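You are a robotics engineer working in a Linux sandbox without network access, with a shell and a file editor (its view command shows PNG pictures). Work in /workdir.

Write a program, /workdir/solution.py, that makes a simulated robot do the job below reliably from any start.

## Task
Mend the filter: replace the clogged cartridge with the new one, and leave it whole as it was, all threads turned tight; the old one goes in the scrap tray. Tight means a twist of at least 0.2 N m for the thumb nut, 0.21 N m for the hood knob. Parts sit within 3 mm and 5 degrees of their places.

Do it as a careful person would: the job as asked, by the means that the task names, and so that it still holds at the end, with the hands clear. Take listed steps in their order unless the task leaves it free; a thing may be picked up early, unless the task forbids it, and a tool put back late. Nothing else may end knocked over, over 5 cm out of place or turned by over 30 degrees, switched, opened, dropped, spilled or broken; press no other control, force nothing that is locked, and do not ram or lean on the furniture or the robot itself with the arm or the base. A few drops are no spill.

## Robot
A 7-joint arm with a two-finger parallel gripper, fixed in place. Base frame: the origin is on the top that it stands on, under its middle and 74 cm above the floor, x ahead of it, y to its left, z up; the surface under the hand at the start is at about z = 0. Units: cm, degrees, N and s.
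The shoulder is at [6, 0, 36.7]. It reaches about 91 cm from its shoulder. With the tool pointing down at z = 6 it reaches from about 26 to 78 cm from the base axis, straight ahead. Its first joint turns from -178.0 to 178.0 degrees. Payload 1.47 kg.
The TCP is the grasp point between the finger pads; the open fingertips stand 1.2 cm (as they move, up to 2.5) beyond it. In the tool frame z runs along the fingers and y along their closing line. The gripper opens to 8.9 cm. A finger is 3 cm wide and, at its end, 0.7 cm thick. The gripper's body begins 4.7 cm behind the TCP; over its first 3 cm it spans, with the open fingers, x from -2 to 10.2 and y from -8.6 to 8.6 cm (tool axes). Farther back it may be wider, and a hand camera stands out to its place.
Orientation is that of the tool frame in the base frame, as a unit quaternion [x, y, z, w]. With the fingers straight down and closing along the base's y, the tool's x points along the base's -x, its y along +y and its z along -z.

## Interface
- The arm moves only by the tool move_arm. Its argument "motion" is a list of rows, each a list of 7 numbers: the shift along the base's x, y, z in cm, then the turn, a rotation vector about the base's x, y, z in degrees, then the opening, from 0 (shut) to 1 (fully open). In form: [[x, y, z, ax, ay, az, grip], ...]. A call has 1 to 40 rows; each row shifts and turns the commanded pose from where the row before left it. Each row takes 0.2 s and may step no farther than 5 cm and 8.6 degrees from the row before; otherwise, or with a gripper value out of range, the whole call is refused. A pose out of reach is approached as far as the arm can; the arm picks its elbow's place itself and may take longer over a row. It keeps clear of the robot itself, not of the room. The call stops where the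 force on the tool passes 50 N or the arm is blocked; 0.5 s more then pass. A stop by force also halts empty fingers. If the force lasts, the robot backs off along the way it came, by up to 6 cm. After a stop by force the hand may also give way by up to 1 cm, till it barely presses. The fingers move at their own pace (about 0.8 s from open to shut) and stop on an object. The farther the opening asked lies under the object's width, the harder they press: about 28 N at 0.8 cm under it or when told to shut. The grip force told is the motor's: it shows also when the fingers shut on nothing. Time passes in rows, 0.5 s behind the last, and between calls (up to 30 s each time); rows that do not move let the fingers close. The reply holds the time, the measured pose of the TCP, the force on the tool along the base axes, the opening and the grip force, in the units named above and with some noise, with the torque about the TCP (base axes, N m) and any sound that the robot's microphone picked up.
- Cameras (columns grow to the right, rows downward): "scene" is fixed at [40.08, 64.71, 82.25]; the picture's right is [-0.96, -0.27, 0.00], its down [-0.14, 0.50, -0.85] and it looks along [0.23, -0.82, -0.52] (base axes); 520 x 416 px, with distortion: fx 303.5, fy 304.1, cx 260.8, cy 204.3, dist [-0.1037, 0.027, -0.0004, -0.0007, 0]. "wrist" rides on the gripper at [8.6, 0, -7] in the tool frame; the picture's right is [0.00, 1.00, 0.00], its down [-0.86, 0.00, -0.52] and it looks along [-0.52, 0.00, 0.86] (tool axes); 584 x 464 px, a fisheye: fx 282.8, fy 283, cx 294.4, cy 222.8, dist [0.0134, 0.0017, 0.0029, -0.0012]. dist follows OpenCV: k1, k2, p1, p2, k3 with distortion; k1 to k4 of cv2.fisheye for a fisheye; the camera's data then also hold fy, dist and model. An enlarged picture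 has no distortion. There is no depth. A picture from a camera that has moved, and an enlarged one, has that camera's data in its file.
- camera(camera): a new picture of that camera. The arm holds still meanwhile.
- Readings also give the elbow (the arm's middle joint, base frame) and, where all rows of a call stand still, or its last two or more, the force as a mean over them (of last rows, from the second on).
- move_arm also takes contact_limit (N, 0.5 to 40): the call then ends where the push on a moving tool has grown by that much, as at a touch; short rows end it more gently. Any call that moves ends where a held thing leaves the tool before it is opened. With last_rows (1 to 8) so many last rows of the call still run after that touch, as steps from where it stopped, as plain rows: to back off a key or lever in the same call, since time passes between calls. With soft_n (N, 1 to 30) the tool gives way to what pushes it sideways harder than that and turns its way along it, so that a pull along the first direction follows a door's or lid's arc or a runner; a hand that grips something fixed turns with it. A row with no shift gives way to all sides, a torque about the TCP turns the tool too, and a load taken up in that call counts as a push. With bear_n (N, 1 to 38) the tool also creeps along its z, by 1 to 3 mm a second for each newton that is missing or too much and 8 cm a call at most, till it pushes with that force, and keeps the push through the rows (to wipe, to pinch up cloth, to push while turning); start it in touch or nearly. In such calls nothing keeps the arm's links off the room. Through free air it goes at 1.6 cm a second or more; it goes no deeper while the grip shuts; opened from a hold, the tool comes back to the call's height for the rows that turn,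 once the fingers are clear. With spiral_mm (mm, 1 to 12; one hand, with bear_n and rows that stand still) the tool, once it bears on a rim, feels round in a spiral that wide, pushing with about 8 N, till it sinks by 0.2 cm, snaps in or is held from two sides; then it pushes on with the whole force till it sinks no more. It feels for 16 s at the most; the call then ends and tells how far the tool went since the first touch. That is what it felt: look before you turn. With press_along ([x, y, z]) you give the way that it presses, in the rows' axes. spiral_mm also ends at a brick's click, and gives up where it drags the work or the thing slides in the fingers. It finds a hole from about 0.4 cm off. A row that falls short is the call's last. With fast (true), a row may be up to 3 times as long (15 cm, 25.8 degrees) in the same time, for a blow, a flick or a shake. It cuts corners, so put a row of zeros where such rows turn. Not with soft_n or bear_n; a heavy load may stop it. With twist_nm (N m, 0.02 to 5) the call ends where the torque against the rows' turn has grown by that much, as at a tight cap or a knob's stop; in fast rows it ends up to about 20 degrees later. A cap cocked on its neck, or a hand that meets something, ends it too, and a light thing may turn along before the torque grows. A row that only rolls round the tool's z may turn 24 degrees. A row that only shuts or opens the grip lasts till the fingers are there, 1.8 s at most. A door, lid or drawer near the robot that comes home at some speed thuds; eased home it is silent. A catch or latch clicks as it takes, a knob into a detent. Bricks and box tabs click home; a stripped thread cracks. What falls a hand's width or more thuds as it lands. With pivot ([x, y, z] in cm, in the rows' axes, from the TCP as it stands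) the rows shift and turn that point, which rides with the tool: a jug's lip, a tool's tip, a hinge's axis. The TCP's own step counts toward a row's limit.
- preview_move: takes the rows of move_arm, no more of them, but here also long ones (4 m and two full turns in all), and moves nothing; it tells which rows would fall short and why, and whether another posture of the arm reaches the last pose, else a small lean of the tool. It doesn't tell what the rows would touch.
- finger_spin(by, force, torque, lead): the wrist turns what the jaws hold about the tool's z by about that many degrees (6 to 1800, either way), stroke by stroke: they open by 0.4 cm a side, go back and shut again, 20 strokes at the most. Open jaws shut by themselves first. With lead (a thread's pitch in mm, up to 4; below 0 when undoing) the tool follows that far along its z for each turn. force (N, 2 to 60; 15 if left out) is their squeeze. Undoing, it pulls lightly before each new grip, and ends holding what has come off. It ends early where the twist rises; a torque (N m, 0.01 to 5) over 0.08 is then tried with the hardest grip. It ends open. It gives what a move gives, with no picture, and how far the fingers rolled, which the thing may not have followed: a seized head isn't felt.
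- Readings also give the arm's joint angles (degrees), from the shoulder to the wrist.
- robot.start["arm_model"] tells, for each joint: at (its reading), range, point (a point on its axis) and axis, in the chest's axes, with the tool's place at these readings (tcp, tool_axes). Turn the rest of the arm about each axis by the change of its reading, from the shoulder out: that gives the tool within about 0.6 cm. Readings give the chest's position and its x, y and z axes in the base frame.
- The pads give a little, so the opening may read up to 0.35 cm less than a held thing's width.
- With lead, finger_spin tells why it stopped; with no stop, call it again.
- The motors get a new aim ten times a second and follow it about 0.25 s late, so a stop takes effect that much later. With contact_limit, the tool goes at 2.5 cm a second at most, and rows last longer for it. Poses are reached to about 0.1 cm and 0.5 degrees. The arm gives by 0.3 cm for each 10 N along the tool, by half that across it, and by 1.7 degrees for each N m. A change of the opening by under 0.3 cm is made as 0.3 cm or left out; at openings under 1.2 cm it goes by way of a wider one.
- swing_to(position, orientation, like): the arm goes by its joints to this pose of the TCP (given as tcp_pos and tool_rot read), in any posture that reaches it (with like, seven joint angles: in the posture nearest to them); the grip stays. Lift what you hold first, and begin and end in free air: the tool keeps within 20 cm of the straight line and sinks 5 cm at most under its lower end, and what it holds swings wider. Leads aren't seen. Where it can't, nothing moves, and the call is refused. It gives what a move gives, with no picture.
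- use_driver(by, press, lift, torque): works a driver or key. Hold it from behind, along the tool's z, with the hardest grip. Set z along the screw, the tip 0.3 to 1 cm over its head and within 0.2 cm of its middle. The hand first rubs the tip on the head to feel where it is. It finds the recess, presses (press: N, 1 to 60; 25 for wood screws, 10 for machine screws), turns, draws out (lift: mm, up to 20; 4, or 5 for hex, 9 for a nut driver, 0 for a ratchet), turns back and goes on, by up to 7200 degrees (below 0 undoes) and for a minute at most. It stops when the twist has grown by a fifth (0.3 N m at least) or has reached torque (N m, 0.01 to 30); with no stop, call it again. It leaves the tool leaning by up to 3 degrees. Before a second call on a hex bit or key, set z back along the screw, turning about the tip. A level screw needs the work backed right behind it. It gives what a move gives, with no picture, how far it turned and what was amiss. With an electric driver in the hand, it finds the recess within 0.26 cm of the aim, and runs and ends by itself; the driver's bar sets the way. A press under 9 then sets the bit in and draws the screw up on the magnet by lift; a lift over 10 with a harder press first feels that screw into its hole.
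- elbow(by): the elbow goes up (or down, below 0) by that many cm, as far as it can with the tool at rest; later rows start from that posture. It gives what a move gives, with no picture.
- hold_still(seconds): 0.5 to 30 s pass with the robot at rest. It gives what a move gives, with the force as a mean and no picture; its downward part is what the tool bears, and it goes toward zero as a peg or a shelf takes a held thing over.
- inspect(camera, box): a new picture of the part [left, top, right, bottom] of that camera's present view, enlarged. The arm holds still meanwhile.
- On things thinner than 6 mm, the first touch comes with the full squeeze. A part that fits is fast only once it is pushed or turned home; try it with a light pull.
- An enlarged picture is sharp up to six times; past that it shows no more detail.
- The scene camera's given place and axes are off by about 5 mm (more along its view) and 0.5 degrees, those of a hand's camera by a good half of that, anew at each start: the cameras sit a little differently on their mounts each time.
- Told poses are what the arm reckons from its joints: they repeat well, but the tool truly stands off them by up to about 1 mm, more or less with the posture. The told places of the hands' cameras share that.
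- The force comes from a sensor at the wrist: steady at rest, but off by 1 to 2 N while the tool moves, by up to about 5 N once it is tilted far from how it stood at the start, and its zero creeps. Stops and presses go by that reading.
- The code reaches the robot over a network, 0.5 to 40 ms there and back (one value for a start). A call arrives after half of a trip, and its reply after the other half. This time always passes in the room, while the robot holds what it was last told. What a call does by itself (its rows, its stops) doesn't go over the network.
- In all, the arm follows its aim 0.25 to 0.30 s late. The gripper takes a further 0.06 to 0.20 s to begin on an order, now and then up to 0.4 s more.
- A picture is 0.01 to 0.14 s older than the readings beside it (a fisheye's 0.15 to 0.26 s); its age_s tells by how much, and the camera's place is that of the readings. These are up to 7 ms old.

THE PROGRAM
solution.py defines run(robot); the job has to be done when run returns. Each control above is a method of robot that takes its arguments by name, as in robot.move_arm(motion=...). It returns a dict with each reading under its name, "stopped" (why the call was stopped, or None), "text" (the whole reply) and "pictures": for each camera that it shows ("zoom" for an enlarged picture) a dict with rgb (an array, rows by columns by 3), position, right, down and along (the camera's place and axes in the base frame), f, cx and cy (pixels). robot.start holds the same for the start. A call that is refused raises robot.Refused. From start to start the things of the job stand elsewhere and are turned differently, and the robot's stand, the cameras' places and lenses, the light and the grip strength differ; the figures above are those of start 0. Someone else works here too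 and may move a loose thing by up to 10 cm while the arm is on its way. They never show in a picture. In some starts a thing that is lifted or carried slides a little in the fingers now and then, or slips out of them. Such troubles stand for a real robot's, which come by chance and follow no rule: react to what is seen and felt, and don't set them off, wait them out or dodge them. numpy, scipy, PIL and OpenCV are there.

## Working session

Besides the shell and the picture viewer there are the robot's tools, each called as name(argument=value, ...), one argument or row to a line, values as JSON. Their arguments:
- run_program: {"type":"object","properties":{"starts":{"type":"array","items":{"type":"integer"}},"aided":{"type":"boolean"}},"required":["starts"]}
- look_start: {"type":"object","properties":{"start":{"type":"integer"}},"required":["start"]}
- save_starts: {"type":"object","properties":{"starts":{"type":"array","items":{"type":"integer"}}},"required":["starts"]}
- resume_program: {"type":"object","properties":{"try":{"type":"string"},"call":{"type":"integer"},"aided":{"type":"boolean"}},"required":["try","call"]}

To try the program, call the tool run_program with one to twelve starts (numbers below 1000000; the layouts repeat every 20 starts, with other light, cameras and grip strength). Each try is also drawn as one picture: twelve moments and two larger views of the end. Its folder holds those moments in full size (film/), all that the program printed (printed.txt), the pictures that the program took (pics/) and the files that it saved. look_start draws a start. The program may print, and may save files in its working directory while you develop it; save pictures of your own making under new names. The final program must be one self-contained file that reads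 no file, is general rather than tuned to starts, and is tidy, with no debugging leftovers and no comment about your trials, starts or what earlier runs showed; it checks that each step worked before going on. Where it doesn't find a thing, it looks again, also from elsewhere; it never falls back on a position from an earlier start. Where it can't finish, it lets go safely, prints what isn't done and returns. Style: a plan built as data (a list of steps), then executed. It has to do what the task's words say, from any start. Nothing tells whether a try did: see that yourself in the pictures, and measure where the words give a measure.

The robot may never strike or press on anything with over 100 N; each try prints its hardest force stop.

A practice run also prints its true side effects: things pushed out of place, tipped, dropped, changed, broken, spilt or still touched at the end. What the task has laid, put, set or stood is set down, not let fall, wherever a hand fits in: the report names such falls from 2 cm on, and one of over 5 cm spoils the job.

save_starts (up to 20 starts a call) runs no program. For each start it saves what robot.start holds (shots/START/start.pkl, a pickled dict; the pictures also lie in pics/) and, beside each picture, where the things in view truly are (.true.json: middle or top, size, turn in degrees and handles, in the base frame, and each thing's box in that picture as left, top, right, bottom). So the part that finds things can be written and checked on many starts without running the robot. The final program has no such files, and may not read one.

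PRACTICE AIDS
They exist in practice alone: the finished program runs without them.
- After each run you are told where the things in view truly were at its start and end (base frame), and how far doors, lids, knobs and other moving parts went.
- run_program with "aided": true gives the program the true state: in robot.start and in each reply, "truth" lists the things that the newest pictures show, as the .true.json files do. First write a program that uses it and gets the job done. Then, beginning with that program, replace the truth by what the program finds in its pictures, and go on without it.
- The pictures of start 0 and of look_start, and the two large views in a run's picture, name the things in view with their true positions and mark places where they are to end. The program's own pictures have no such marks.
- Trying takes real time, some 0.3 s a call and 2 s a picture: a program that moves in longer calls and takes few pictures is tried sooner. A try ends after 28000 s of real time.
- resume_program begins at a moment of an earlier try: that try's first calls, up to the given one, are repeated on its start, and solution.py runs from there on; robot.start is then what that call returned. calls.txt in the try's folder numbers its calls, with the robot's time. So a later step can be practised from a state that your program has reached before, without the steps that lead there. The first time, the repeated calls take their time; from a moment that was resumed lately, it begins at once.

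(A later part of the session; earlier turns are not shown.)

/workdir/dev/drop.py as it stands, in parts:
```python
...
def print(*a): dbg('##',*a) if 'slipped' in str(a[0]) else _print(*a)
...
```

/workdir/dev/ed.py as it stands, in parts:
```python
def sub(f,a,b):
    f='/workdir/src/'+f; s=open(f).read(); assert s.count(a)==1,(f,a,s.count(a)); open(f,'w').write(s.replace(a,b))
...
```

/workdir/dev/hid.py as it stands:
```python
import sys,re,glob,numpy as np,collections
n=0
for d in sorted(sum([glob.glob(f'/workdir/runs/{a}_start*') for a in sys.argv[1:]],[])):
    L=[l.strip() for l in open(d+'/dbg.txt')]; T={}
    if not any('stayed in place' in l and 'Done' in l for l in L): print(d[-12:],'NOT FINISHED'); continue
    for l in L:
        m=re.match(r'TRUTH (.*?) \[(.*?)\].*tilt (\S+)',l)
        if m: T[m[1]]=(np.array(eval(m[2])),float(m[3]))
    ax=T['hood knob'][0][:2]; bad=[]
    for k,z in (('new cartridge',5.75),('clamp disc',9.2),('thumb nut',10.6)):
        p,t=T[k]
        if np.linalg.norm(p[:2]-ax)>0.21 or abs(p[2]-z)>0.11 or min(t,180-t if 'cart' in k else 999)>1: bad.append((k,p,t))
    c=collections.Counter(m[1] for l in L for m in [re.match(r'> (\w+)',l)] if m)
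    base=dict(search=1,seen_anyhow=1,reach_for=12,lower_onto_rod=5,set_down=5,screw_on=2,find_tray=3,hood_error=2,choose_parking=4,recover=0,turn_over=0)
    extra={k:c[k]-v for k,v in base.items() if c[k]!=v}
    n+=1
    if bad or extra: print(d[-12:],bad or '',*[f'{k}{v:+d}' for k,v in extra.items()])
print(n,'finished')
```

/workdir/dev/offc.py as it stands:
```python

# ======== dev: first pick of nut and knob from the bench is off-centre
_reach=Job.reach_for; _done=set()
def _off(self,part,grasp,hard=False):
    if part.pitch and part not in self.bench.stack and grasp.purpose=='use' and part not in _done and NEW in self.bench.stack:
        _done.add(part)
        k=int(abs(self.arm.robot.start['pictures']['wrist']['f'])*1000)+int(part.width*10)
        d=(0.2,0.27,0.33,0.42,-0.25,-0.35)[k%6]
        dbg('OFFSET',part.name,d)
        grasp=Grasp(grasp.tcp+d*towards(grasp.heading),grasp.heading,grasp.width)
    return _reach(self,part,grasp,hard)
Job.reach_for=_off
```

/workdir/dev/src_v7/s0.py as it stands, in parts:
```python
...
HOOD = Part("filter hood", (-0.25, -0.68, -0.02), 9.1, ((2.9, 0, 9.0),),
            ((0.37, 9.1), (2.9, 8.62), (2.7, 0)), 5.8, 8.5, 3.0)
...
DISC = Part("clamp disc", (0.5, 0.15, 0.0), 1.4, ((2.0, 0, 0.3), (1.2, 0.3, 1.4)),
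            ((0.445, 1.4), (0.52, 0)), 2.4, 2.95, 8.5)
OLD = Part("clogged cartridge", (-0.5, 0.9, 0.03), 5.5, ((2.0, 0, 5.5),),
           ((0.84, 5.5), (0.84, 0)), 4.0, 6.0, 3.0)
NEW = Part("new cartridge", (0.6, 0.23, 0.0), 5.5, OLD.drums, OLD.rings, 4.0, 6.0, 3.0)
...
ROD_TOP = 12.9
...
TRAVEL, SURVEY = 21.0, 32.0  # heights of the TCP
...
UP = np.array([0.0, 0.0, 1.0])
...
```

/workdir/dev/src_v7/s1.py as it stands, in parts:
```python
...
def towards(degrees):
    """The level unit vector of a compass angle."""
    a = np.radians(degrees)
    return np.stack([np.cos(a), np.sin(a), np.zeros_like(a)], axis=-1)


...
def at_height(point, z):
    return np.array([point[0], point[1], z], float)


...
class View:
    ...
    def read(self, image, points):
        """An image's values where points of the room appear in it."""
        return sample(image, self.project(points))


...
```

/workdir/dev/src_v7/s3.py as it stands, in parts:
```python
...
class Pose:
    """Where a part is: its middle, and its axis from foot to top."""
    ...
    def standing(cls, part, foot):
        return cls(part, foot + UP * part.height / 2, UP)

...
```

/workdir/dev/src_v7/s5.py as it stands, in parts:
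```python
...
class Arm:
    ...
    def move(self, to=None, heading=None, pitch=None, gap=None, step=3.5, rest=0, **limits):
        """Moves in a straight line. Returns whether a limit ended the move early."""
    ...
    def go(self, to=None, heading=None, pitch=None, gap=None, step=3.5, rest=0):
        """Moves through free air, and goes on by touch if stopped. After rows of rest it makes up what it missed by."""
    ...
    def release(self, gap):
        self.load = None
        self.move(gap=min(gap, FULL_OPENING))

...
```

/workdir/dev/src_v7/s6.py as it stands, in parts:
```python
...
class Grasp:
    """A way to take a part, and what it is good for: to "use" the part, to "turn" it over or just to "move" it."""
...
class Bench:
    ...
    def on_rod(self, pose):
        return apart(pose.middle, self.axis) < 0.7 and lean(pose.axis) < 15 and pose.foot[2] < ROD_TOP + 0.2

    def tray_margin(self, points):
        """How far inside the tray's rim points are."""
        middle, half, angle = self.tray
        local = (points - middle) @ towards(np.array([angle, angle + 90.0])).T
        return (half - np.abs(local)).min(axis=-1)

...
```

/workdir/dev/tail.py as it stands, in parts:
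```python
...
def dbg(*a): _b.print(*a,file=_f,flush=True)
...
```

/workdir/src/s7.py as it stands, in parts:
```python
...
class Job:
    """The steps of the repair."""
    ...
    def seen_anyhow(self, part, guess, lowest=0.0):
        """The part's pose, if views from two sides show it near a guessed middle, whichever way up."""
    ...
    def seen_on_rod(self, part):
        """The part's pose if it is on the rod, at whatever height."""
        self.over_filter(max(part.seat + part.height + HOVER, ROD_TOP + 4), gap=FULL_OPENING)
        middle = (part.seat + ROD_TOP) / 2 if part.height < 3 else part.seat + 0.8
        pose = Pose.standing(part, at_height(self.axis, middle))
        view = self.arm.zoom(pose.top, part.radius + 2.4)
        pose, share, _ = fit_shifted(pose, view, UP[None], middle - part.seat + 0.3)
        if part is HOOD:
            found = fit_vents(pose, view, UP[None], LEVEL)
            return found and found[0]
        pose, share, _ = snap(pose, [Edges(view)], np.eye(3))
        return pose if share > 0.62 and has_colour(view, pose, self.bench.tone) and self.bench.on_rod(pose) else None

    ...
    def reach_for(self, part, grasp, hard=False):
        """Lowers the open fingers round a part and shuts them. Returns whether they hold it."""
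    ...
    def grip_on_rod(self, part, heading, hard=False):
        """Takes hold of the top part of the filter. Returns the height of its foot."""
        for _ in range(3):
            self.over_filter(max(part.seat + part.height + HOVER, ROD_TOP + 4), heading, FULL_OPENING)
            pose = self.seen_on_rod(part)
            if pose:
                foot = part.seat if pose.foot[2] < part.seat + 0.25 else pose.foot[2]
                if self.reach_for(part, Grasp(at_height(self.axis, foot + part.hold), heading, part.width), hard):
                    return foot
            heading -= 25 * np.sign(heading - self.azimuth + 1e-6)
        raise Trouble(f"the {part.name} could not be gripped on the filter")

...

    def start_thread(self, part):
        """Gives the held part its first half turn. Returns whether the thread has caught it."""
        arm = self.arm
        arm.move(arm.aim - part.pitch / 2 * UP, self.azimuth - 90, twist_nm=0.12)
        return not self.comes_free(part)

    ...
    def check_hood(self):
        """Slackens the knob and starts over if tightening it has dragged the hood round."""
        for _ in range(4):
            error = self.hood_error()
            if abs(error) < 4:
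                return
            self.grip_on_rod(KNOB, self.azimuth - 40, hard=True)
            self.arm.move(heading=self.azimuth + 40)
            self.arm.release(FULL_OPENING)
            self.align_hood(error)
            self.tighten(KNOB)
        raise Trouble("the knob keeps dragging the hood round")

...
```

```bash
cd /workdir; python3 dev/hid.py 058; for d in runs/058_*; do echo ${d: -3} $(grep -E "^OFFSET|< start_thread|< work_down F|> take_back|> recover|passed its" $d/dbg.txt | sed 's/^ *//; s/.*passed its.*/HARD/; s/start_thread/st/' | tr '\n' ';'); done; n=$(grep -n "> recover" runs/058_start191/dbg.txt | cut -d: -f1); sed -n "$((n-3)),\$p" runs/058_start191/dbg.txt | sed 's/^ *//' | grep -v "^\. " | cut -c1-130 | head -70
```

```text
058_start189  search+1 seen_anyhow+3 reach_for+3 recover+1 turn_over+2
058_start190  search+1 seen_anyhow+3 reach_for+1
058_start191 NOT FINISHED
058_start192  search+1 seen_anyhow+2 reach_for+2 turn_over+1
058_start193  seen_anyhow+1 reach_for+1 lower_onto_rod+1 set_down+1 choose_parking+1
058_start194  search+1 seen_anyhow+2 reach_for+3 lower_onto_rod+1 set_down+1 choose_parking+1 turn_over+1
058_start195  reach_for+1 lower_onto_rod+1 set_down+1 choose_parking+1
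7 finished
189 OFFSET thumb nut -0.25;> recover thumb nut;< st True;OFFSET hood knob -0.25;< st True;
190 HARD;OFFSET thumb nut -0.25;< st True;OFFSET hood knob -0.25;< st True;
191 > recover clogged cartridge;
192 OFFSET thumb nut -0.25;< st True;OFFSET hood knob -0.25;< st True;
193 OFFSET thumb nut -0.25;< st True;OFFSET hood knob -0.25;< st False;> take_back hood knob;< st True;
194 OFFSET thumb nut -0.25;< st True;OFFSET hood knob -0.25;< st False;> take_back hood knob;< st True;
195 OFFSET thumb nut -0.25;< st True;OFFSET hood knob -0.25;< st False;> take_back hood knob;< st True;
196 OFFSET thumb nut -0.25;< st True;OFFSET hood knob -0.25;< st True;
< reach_for True
< grip_on_rod 3.00
> recover clogged cartridge
## The clogged cartridge slipped out of the fingers; looking for it.
> seen_on_rod clogged cartridge
TRUTH clogged cartridge [46.0, -17.5, 6.6] yaw -172.0 tilt 1
= fit_shifted (tridge@[ 45.96 -17.05   3.34] lean 0/0, 0.26, 153)
> search clogged cartridge [ 45.94 -17.05  20.9 ]
= colour_spots ([ 45.94 -17.55   4.  ], [ 45.94 -22.05   2.  ], [ 45.44 -13.05  14.  ])
> seen_anyhow clogged cartridge [ 45.94 -17.55   4.  ] 21.00
> close_view clogged cartridge [ 45.94 -17.55   4.  ] -90.91 21.00
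> hover [ 45.91 -19.72  21.  ] -90.91 6.00
< close_view .
> close_view clogged cartridge [ 45.94 -17.55   4.  ] -20.91 21.00
> hover [ 47.97 -18.33  21.  ] -20.91 6.00
< close_view .
= recognise (tridge@[ 45.94 -17.43   3.86] lean 1/-64, 0.83)
= has_colour True
> close_view clogged cartridge [ 45.96 -17.48   6.61] -90.82 21.00
> hover [ 45.94 -18.87  21.  ] -90.82 6.00
< close_view .
> close_view clogged cartridge [ 45.96 -17.48   6.61] -20.82 21.00
> hover [ 47.26 -17.97  21.  ] -20.82 6.00
< close_view .
= recognise (tridge@[ 46.   -17.55   9.34] lean 179/107, 0.82)
= has_colour True
> right_way_round tridge@[ 46.   -17.55   9.34] lean 179/107
< right_way_round tridge@[ 45.96 -17.42   3.85] lean 1/-73
< seen_anyhow tridge@[ 45.96 -17.42   3.85] lean 1/-73
< search tridge@[ 45.96 -17.42   3.85] lean 1/-73
> find_tray (.)
= tray_outline ([ 29.09 -15.3    0.  ], [5.   7.12], 90.00)
> fetch clogged cartridge -20.82
> grip_on_rod clogged cartridge -20.82
> seen_on_rod clogged cartridge
= fit_shifted (tridge@[ 45.96 -17.05   3.26] lean 0/0, 0.18, 153)
> seen_on_rod clogged cartridge
= fit_shifted (tridge@[ 45.96 -17.05   4.38] lean 0/0, 0.25, 153)
> seen_on_rod clogged cartridge
= fit_shifted (tridge@[ 45.96 -17.05   3.27] lean 0/0, 0.19, 153)
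## Stopped: the clogged cartridge could not be gripped on the filter. Not done: put the clogged cartridge in the scrap tray; put o
> withdraw
```

```bash
cd /workdir; grep -B7 -A6 "passed its" runs/058_start190/dbg.txt | sed 's/^ *//' | cut -c1-170; python3 - <<'EOF'
exec(open('/workdir/dev/ed.py').read())
sub('s6.py','''    def tray_margin(self, points):''','''    def halfway_on(self, part):
        """The middle one of the poses that a part can have on the rod."""
        foot = (part.seat + ROD_TOP) / 2 if part.height < 3 else part.seat + 0.8
        return Pose.standing(part, at_height(self.axis, foot))

    def tray_margin(self, points):''')
sub('s7.py','''        """The part's pose if it is on the rod, at whatever height."""''','''        """The part's pose if it is centred on the rod, at whatever height."""''')
sub('s7.py','''        middle = (part.seat + ROD_TOP) / 2 if part.height < 3 else part.seat + 0.8
        pose = Pose.standing(part, at_height(self.axis, middle))
''','''        pose = self.bench.halfway_on(part)
''')
sub('s7.py','''UP[None], middle - part.seat + 0.3)''','''UP[None], pose.foot[2] - part.seat + 0.3)''')
sub('s7.py','''            pose = self.seen_on_rod(part)
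            if pose:
                foot = part.seat if pose.foot[2] < part.seat + 0.25 else pose.foot[2]
                if self.reach_for(part, Grasp(at_height(self.axis, foot + part.hold), heading, part.width), hard):
''','''            centred = self.seen_on_rod(part)
            pose = centred or self.seen_anyhow(part, self.bench.halfway_on(part).middle, TRAVEL)
            if centred or pose and self.bench.on_rod(pose):
                foot = part.seat if pose.foot[2] < part.seat + 0.25 else pose.foot[2]
                tcp = at_height(self.axis if centred else pose.middle, foot + part.hold)
                if self.reach_for(part, Grasp(tcp, heading, part.width), hard):
''')
EOF
cat > dev/rodfall.py <<'EOF'

# ======== dev: parts are let fall back on the rod, off-centre
import random as _rnd
_rng=_rnd.Random(); _fell=set()
_grip=Job.grip_on_rod
def _g(self,part,heading,hard=False):
    foot=_grip(self,part,heading,hard); arm=self.arm
    if part in (OLD,HOOD,DISC) and part not in _fell and NEW not in self.bench.stack:
        _fell.add(part)
        d,up={OLD:(_rng.uniform(0.3,0.52),1.6),HOOD:(_rng.uniform(0.2,0.6),1.5),DISC:(0.1,2.0)}[part]
        v=d*towards(_rng.uniform(0,360)); dbg('FALL',part.name,np.round(v,2))
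        arm.move(arm.aim+up*UP,step=0.5); arm.move(arm.aim+v,step=0.2,contact_limit=5); arm.release(part.width+1.2)
        raise Slipped
    return foot
Job.grip_on_rod=_g
_low=Job.lower_onto_rod
def _l(self,part,heading):
    arm=self.arm
    if part is NEW and part not in _fell:
        _fell.add(part); v=_rng.uniform(0.3,0.5)*towards(_rng.uniform(0,360)); dbg('FALL',part.name,np.round(v,2))
        arm.go(at_height(self.axis,part.carry),heading,rest=2); arm.move(at_height(self.axis,part.hold+5.5),step=0.5,contact_limit=5)
        arm.move(arm.aim+v,step=0.2,contact_limit=5); arm.release(part.width+1.2); raise Slipped
    return _low(self,part,heading)
Job.lower_onto_rod=_l
EOF
sed -i 's/d=(0.2,0.27,0.33,0.42,-0.25,-0.35)\[k%6\]/d=__import__("random").choice((0.17,0.22,0.27,0.33,0.42))/' dev/offc.py
dev/mk.sh dev/tail.py dev/offc.py dev/rodfall.py
```

```text
< comes_free False
. 123 t175 [45.94, -16.98, 15.56] h70 p0.2 F [0.0, -0.2, -0.2] Tz -0.01 o 4.14 0.1 
. 124 t177 [45.97, -16.98, 15.54] h-111 p0.1 F [0.1, -0.2, -0.2] Tz 0.0 o 4.14 0.0 
. 125 t178 [46.01, -16.99, 15.55] h-110 p0.1 F [2.8, -1.8, -0.2] Tz 0.0 o 3.15 17.8 
. 126 t181 [45.98, -17.04, 15.67] h70 p-0.1 F [0.4, -3.2, -0.1] Tz 0.0 o 3.15 17.6 
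> comes_free hood knob
. 127 t182 [45.98, -17.04, 15.67] h70 p-0.1 F [0.5, -3.3, 0.1] Tz 0.0 o 3.15 18.1 
. 128 t183 [46.01, -17.03, 15.72] h70 p-0.4 F [0.0, -0.1, -0.2] Tz 0.0 o 3.12 17.5 contact_limit=5 stopped in row 3: the force on the tool passed its
. 129 t184 [45.99, -17.01, 15.64] h70 p0.2 F [0.4, 0.0, -0.3] Tz 0.0 o 3.12 17.5 
< comes_free False
. 130 t185 [45.99, -17.01, 15.64] h70 p0.2 F [0.2, -0.2, -0.1] Tz -0.01 o 4.14 0.1 
. 131 t187 [45.95, -17.05, 15.64] h-110 p0.1 F [0.0, -0.2, -0.1] Tz -0.01 o 4.14 0.0 
. 132 t188 [46.0, -17.02, 15.66] h-110 p0.2 F [1.0, 0.7, -0.2] Tz -0.01 o 3.15 18.4 
. 133 t190 [45.99, -17.04, 15.75] h70 p-0.1 F [-0.5, -2.5, 0.1] Tz 0.0 o 3.15 18.1 
```

run_program(
  starts=[197,198,199,200,201,202,203,204],
  aided=true,
)

```text
start 197: the program ran to its end; ended at 1513 s after 943 calls; force stops 0; side effects: none; picture: runs/059_start197/film.png
truly, at the start (base frame, cm): new cartridge middle [41.9, -16.3, 2.8], turned 125.0 degrees; filter hood middle [51.0, -7.0, 7.6], turned 180.0 degrees; hood knob middle [51.0, -7.0, 13.1], turned 180.0 degrees; scrap top [34.5, -5.5, 0.4], turned 180.0 degrees; leaflet middle [32.7, -42.1, 13.3], turned 173.0 degrees; scrap tray middle [34.5, -5.5, 1.5], turned 180.0 degrees
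truly, at the end (base frame, cm): filter hood middle [51.0, -7.0, 7.6], turned -180.0 degrees; hood knob middle [51.0, -7.0, 13.1], turned -30.0 degrees; clogged cartridge middle [34.2, -5.3, 3.2], turned -179.0 degrees; scrap top [34.5, -5.5, 0.4], turned 180.0 degrees; scrap tray middle [34.5, -5.5, 1.5], turned 180.0 degrees
The filter hood slipped out of the fingers; looking for it.
The filter hood slipped out of the fingers; looking for it.
The clamp disc slipped out of the fingers; looking for it.
The clogged cartridge slipped out of the fingers; looking for it.
The new cartridge slipped out of the fingers; looking for it.

start 198: the program ran to its end; ended at 1100 s after 714 calls; force stops 0; side effects: none; picture: runs/059_start198/film.png
truly, at the start (base frame, cm): new cartridge middle [68.8, -24.4, 2.8], turned -30.0 degrees; filter hood middle [56.0, -17.0, 7.6], turned 180.0 degrees; hood knob middle [56.0, -17.0, 13.1], turned 180.0 degrees; scrap top [39.5, -15.5, 0.4], turned 180.0 degrees; leaflet middle [20.3, -33.4, 13.3], turned 180.0 degrees
truly, at the end (base frame, cm): filter hood middle [56.0, -17.0, 7.6], turned -178.0 degrees; hood knob middle [56.0, -17.0, 13.1], turned 56.0 degrees; clogged cartridge middle [39.3, -15.4, 3.2], turned -170.0 degrees; scrap top [39.5, -15.5, 0.4], turned 180.0 degrees; scrap tray middle [39.5, -15.5, 1.5], turned 180.0 degrees
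The filter hood slipped out of the fingers; looking for it.
The clamp disc slipped out of the fingers; looking for it.
The clogged cartridge slipped out of the fingers; looking for it.
The new cartridge slipped out of the fingers; looking for it.

start 199: the program ran to its end; ended at 1199 s after 744 calls; force stops 0; side effects: none; picture: runs/059_start199/film.png
truly, at the start (base frame, cm): new cartridge middle [65.1, -0.1, 2.8], turned 126.0 degrees; filter hood middle [46.0, -17.0, 7.6], turned 180.0 degrees; hood knob middle [46.0, -17.0, 13.1], turned 180.0 degrees; scrap top [29.5, -15.5, 0.4], turned 180.0 degrees; scrap tray middle [29.5, -15.5, 1.5], turned 180.0 degrees
truly, at the end (base frame, cm): filter hood middle [46.0, -17.0, 7.6], turned 180.0 degrees; hood knob middle [46.0, -17.0, 13.1], turned 35.0 degrees; clogged cartridge middle [29.4, -16.2, 3.2], turned -147.0 degrees; scrap top [29.5, -15.5, 0.4], turned 180.0 degrees; scrap tray middle [29.5, -15.5, 1.5], turned 180.0 degrees; leaflet middle [29.0, -43.9, 13.3], turned 162.0 degrees
The filter hood slipped out of the fingers; looking for it.
The clamp disc slipped out of the fingers; looking for it.
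The clogged cartridge slipped out of the fingers; looking for it.
The new cartridge slipped out of the fingers; looking for it.

start 200: the program ran to its end; ended at 1168 s after 728 calls; force stops 0; side effects: none; picture: runs/059_start200/film.png
truly, at the start (base frame, cm): new cartridge middle [56.0, -16.3, 2.8], turned 97.0 degrees; filter hood middle [46.0, -12.0, 7.6], turned 180.0 degrees; hood knob middle [46.0, -12.0, 13.1], turned 180.0 degrees; scrap top [29.5, -10.5, 0.4], turned 180.0 degrees; scrap tray middle [29.5, -10.5, 1.5], turned 180.0 degrees; leaflet middle [20.7, -29.2, 13.3], turned -177.0 degrees
truly, at the end (base frame, cm): filter hood middle [45.9, -12.0, 7.6], turned 179.0 degrees; hood knob middle [46.0, -12.0, 13.1], turned 59.0 degrees; clogged cartridge middle [29.2, -10.5, 3.2], turned -179.0 degrees; scrap top [29.5, -10.5, 0.4], turned 180.0 degrees; scrap tray middle [29.5, -10.5, 1.5], turned 180.0 degrees; leaflet middle [20.7, -29.2, 13.3], turned -177.0 degrees
The filter hood slipped out of the fingers; looking for it.
The clamp disc slipped out of the fingers; looking for it.
The clogged cartridge slipped out of the fingers; looking for it.
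The new cartridge slipped out of the fingers; looking for it.

start 201: the program ran to its end; ended at 1289 s after 813 calls; force stops 0; side effects: none; picture: runs/059_start201/film.png
truly, at the start (base frame, cm): new cartridge middle [54.3, 10.8, 2.8], turned 86.0 degrees; filter hood middle [56.0, -7.0, 7.6], turned 180.0 degrees; hood knob middle [56.0, -7.0, 13.1], turned 180.0 degrees; scrap top [39.5, -5.5, 0.4], turned 180.0 degrees; scrap tray middle [39.5, -5.5, 1.5], turned 180.0 degrees
truly, at the end (base frame, cm): filter hood middle [56.0, -7.0, 7.6], turned 180.0 degrees; hood knob middle [56.0, -7.0, 13.1], turned -132.0 degrees; clogged cartridge middle [39.1, -5.5, 3.2], turned -179.0 degrees; scrap top [39.5, -5.5, 0.4], turned 180.0 degrees; scrap tray middle [39.5, -5.5, 1.5], turned 180.0 degrees
The filter hood slipped out of the fingers; looking for it.
The clamp disc slipped out of the fingers; looking for it.
The clogged cartridge slipped out of the fingers; looking for it.
The new cartridge slipped out of the fingers; looking for it.

start 202: the program ran to its end; ended at 1200 s after 750 calls; force stops 0; side effects: none; picture: runs/059_start202/film.png
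truly, at the start (base frame, cm): new cartridge middle [38.6, 13.4, 2.8], turned 55.0 degrees; filter hood middle [41.0, 3.0, 7.6], turned 180.0 degrees; hood knob middle [41.0, 3.0, 13.1], turned 180.0 degrees; scrap top [24.5, 4.5, 0.4], turned 180.0 degrees; leaflet middle [25.1, -27.1, 13.3], turned 163.0 degrees; scrap tray middle [24.5, 4.5, 1.5], turned 180.0 degrees
truly, at the end (base frame, cm): filter hood middle [41.0, 3.0, 7.6], turned 178.0 degrees; hood knob middle [41.0, 3.0, 13.1], turned 67.0 degrees; clogged cartridge middle [28.0, 4.8, 3.2], turned 172.0 degrees; scrap top [24.5, 4.5, 0.4], turned 180.0 degrees; scrap tray middle [24.5, 4.5, 1.5], turned 180.0 degrees; leaflet middle [25.1, -27.1, 13.3], turned 163.0 degrees
The filter hood slipped out of the fingers; looking for it.
The clamp disc slipped out of the fingers; looking for it.
The clogged cartridge slipped out of the fingers; looking for it.
The new cartridge slipped out of the fingers; looking for it.

start 203: the program ran to its end; ended at 1166 s after 736 calls; force stops 0; side effects: none; picture: runs/059_start203/film.png
truly, at the start (base frame, cm): new cartridge middle [46.7, -7.8, 2.8], turned -89.0 degrees; filter hood middle [41.0, -17.0, 7.6], turned 180.0 degrees; hood knob middle [41.0, -17.0, 13.1], turned 180.0 degrees; scrap top [24.5, -15.5, 0.4], turned 180.0 degrees; scrap tray middle [24.5, -15.5, 1.5], turned 180.0 degrees; leaflet middle [16.2, -34.6, 13.3], turned 179.0 degrees
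truly, at the end (base frame, cm): filter hood middle [41.0, -17.1, 7.6], turned 180.0 degrees; hood knob middle [41.0, -17.0, 13.1], turned 25.0 degrees; clogged cartridge middle [23.7, -15.8, 3.2], turned -179.0 degrees; scrap top [24.5, -15.5, 0.4], turned 180.0 degrees; scrap tray middle [24.5, -15.5, 1.5], turned 180.0 degrees; leaflet middle [16.2, -34.6, 13.3], turned 179.0 degrees
The filter hood slipped out of the fingers; looking for it.
The clamp disc slipped out of the fingers; looking for it.
The clogged cartridge slipped out of the fingers; looking for it.
The new cartridge slipped out of the fingers; looking for it.

start 204: the program ran to its end; ended at 1326 s after 808 calls; force stops 0; side effects: none; picture: runs/059_start204/film.png
truly, at the start (base frame, cm): new cartridge middle [37.4, -43.1, 2.8], turned -167.0 degrees; filter hood middle [43.1, -33.2, 7.6], turned -45.0 degrees; hood knob middle [43.1, -33.2, 13.1], turned -45.0 degrees; scrap top [53.7, -46.0, 0.4], turned -45.0 degrees
truly, at the end (base frame, cm): filter hood middle [43.1, -33.3, 7.6], turned -49.0 degrees; hood knob middle [43.1, -33.2, 13.1], turned -4.0 degrees; clogged cartridge middle [54.0, -46.2, 3.2], turned 4.0 degrees; scrap top [53.7, -46.0, 0.4], turned -45.0 degrees; scrap tray middle [53.7, -46.0, 1.5], turned -45.0 degrees; leaflet middle [78.6, -42.4, 13.3], turned -44.0 degrees
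The filter hood slipped out of the fingers; looking for it.
The clamp disc slipped out of the fingers; looking for it.
The clogged cartridge slipped out of the fingers; looking for it.
The new cartridge slipped out of the fingers; looking for it.
```

```bash
cd /workdir; python3 dev/hid.py 059 | cut -c1-150; for d in runs/059_*; do echo ${d: -3} $(grep -E "^OFFSET|< start_thread F|< work_down F|> take_back|passed its" $d/dbg.txt | sed 's/^ *//; s/.*passed its.*/HARD/; s/start_thread/st/; s/OFFSET//; s/thumb //; s/hood //' | tr '\n' ';') fallback: $(awk '/> grip_on_rod/{g=1} /< grip_on_rod/{g=0} g&&/> seen_anyhow/{printf "%s ",$3}' $d/dbg.txt); done; grep -E "hood_error [-0-9]|TRUTH filter hood" runs/059_start204/dbg.txt | tail -6 | sed 's/^ *//'; python3 - <<'EOF'
import glob,re
e=[]
for d in sorted(glob.glob('/workdir/runs/04[0-5]_start*')+glob.glob('/workdir/runs/05[789]_start*')):
    v=re.findall(r'< hood_error (\S+)',open(d+'/dbg.txt').read())
    if v: e.append(abs(float(v[-1])))
print(len(e),sorted(e)[-12:])
EOF
```

```text
059_start197  search+2 seen_anyhow+6 reach_for+8 lower_onto_rod-1 find_tray+1 hood_error+1 choose_parking+3 recover+5 turn_over+4
059_start198  search+1 seen_anyhow+2 reach_for+3 lower_onto_rod-1 find_tray+1 choose_parking+2 recover+4
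059_start199  search+2 seen_anyhow+3 reach_for+4 lower_onto_rod-1 find_tray+1 hood_error+1 choose_parking+2 recover+4
059_start200  search+1 seen_anyhow+2 reach_for+3 lower_onto_rod-1 find_tray+1 choose_parking+2 recover+4
059_start201  search+2 seen_anyhow+5 reach_for+6 lower_onto_rod-1 find_tray+1 hood_error+1 choose_parking+2 recover+4 turn_over+2
059_start202  search+2 seen_anyhow+4 reach_for+4 lower_onto_rod-1 find_tray+1 choose_parking+2 recover+4
059_start203  search+1 seen_anyhow+2 reach_for+4 lower_onto_rod-1 find_tray+1 hood_error+1 choose_parking+2 recover+4
059_start204  search+2 seen_anyhow+3 reach_for+4 set_down+1 find_tray+1 choose_parking+3 recover+4
8 finished
197 nut 0.33; knob 0.22; fallback:
198 nut 0.42; knob 0.27; fallback: filter
199 nut 0.17; knob 0.42; fallback:
200 nut 0.33; knob 0.42; fallback: filter
201 nut 0.17; knob 0.22; fallback:
202 nut 0.27; knob 0.17; fallback: filter
203 nut 0.42; knob 0.17; fallback: filter
204 nut 0.42; knob 0.42;< st False;> take_back knob; fallback: filter
TRUTH filter hood [30.9, -33.3, 4.6] yaw -46.0 tilt 0
TRUTH filter hood [43.2, -33.3, 20.5] yaw -46.0 tilt 0
TRUTH filter hood [43.2, -33.3, 7.6] yaw -44.0 tilt 0
< hood_error 0.66
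TRUTH filter hood [43.1, -33.3, 7.6] yaw -49.0 tilt 0
< hood_error -3.94
85 [0.94, 0.98, 1.03, 1.13, 1.15, 1.26, 1.33, 1.57, 1.8, 1.99, 3.2, 3.94]
```

```bash
cd /workdir; python3 - <<'EOF'
exec(open('/workdir/dev/ed.py').read())
sub('s7.py','''            if abs(error) < 4:
''','''            if abs(error) < 3.5:
''')
s=open('/workdir/dev/rodfall.py').read()
s=s.replace('part in (OLD,HOOD,DISC)','part in (OLD,)').replace('OLD:(_rng.uniform(0.3,0.52),1.6)','OLD:(0.6,1.05)').replace('_rng.uniform(0.3,0.5)*','0.6*').replace('part.hold+5.5','part.hold+4.05')
open('/workdir/dev/rodfall2.py','w').write(s)
EOF
dev/mk.sh dev/tail.py dev/rodfall2.py
```

```text
(no output)
```

run_program(
  starts=[205,206,207],
  aided=true,
)

```text
start 205: the program ran to its end; ended at 1357 s after 841 calls; force stops 0; side effects: none; picture: runs/060_start205/film.png
truly, at the start (base frame, cm): new cartridge middle [60.2, -17.0, 2.8], turned 104.0 degrees; filter hood middle [46.0, -12.0, 7.6], turned 180.0 degrees; hood knob middle [46.0, -12.0, 13.1], turned 180.0 degrees; scrap top [29.5, -10.5, 0.4], turned 180.0 degrees; leaflet middle [18.1, -43.9, 13.3], turned 163.0 degrees; scrap tray middle [29.5, -10.5, 1.5], turned 180.0 degrees
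truly, at the end (base frame, cm): filter hood middle [46.0, -12.0, 7.6], turned -180.0 degrees; hood knob middle [46.0, -12.0, 13.1], turned 64.0 degrees; clogged cartridge middle [29.2, -10.3, 3.2], turned -174.0 degrees; scrap top [29.5, -10.5, 0.4], turned 180.0 degrees; scrap tray middle [29.5, -10.5, 1.5], turned 180.0 degrees
The clogged cartridge slipped out of the fingers; looking for it.
The new cartridge slipped out of the fingers; looking for it.
The new cartridge slipped out of the fingers; looking for it.

start 206: the program ran to its end; ended at 1759 s after 1068 calls; force stops 0; side effects: none; picture: runs/060_start206/film.png
truly, at the start (base frame, cm): new cartridge middle [64.0, -16.3, 2.8], turned -172.0 degrees; filter hood middle [46.0, -17.0, 7.6], turned 180.0 degrees; hood knob middle [46.0, -17.0, 13.1], turned 180.0 degrees; scrap top [29.5, -15.5, 0.4], turned 180.0 degrees; scrap tray middle [29.5, -15.5, 1.5], turned 180.0 degrees
truly, at the end (base frame, cm): filter hood middle [46.0, -17.0, 7.6], turned 180.0 degrees; hood knob middle [46.0, -17.0, 13.1], turned 27.0 degrees; clogged cartridge middle [29.3, -15.4, 3.2], turned 178.0 degrees; scrap top [29.5, -15.5, 0.4], turned 180.0 degrees; scrap tray middle [29.5, -15.5, 1.5], turned 180.0 degrees; leaflet middle [26.7, -48.2, 13.3], turned 169.0 degrees
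The clogged cartridge slipped out of the fingers; looking for it.
The new cartridge slipped out of the fingers; looking for it.
The new cartridge slipped out of the fingers; looking for it.
The filter hood slipped out of the fingers; looking for it.

start 207: the program ran to its end; ended at 1460 s after 891 calls; force stops 0; side effects: none; picture: runs/060_start207/film.png
truly, at the start (base frame, cm): new cartridge middle [52.0, 7.3, 2.8], turned -42.0 degrees; filter hood middle [51.0, -12.0, 7.6], turned 180.0 degrees; hood knob middle [51.0, -12.0, 13.1], turned 180.0 degrees; scrap top [34.5, -10.5, 0.4], turned 180.0 degrees; leaflet middle [21.4, -33.9, 13.3], turned -163.0 degrees; scrap tray middle [34.5, -10.5, 1.5], turned 180.0 degrees
truly, at the end (base frame, cm): filter hood middle [51.0, -12.0, 7.6], turned 180.0 degrees; hood knob middle [51.0, -12.0, 13.1], turned 62.0 degrees; clogged cartridge middle [34.4, -10.5, 3.2], turned -112.0 degrees; scrap top [34.5, -10.5, 0.4], turned 180.0 degrees; scrap tray middle [34.5, -10.5, 1.5], turned 180.0 degrees; leaflet middle [21.4, -33.9, 13.3], turned -163.0 degrees
The clogged cartridge slipped out of the fingers; looking for it.
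The clogged cartridge slipped out of the fingers; looking for it.
The new cartridge slipped out of the fingers; looking for it.
The new cartridge slipped out of the fingers; looking for it.
```

```bash
cd /workdir && python3 dev/hid.py 060 | head -80; wc -l src/*.py; cat dev/mk.sh
```

```text
060_start205  search+3 seen_anyhow+11 reach_for+2 find_tray+1 recover+3
060_start206  search+4 seen_anyhow+16 reach_for+7 find_tray+1 hood_error+1 recover+4 turn_over+2
060_start207  search+4 seen_anyhow+13 reach_for+4 find_tray+2 recover+4
3 finished
   88 src/s0.py
  172 src/s1.py
  117 src/s2.py
  323 src/s3.py
   57 src/s4.py
  191 src/s5.py
  235 src/s6.py
  683 src/s7.py
 1866 total
#!/bin/bash
cd /workdir; cat src/s*.py "$@" > solution.py; python3 -m pyflakes solution.py 2>/dev/null | head; python3 -c "import ast;ast.parse(open('solution.py').read())"
```

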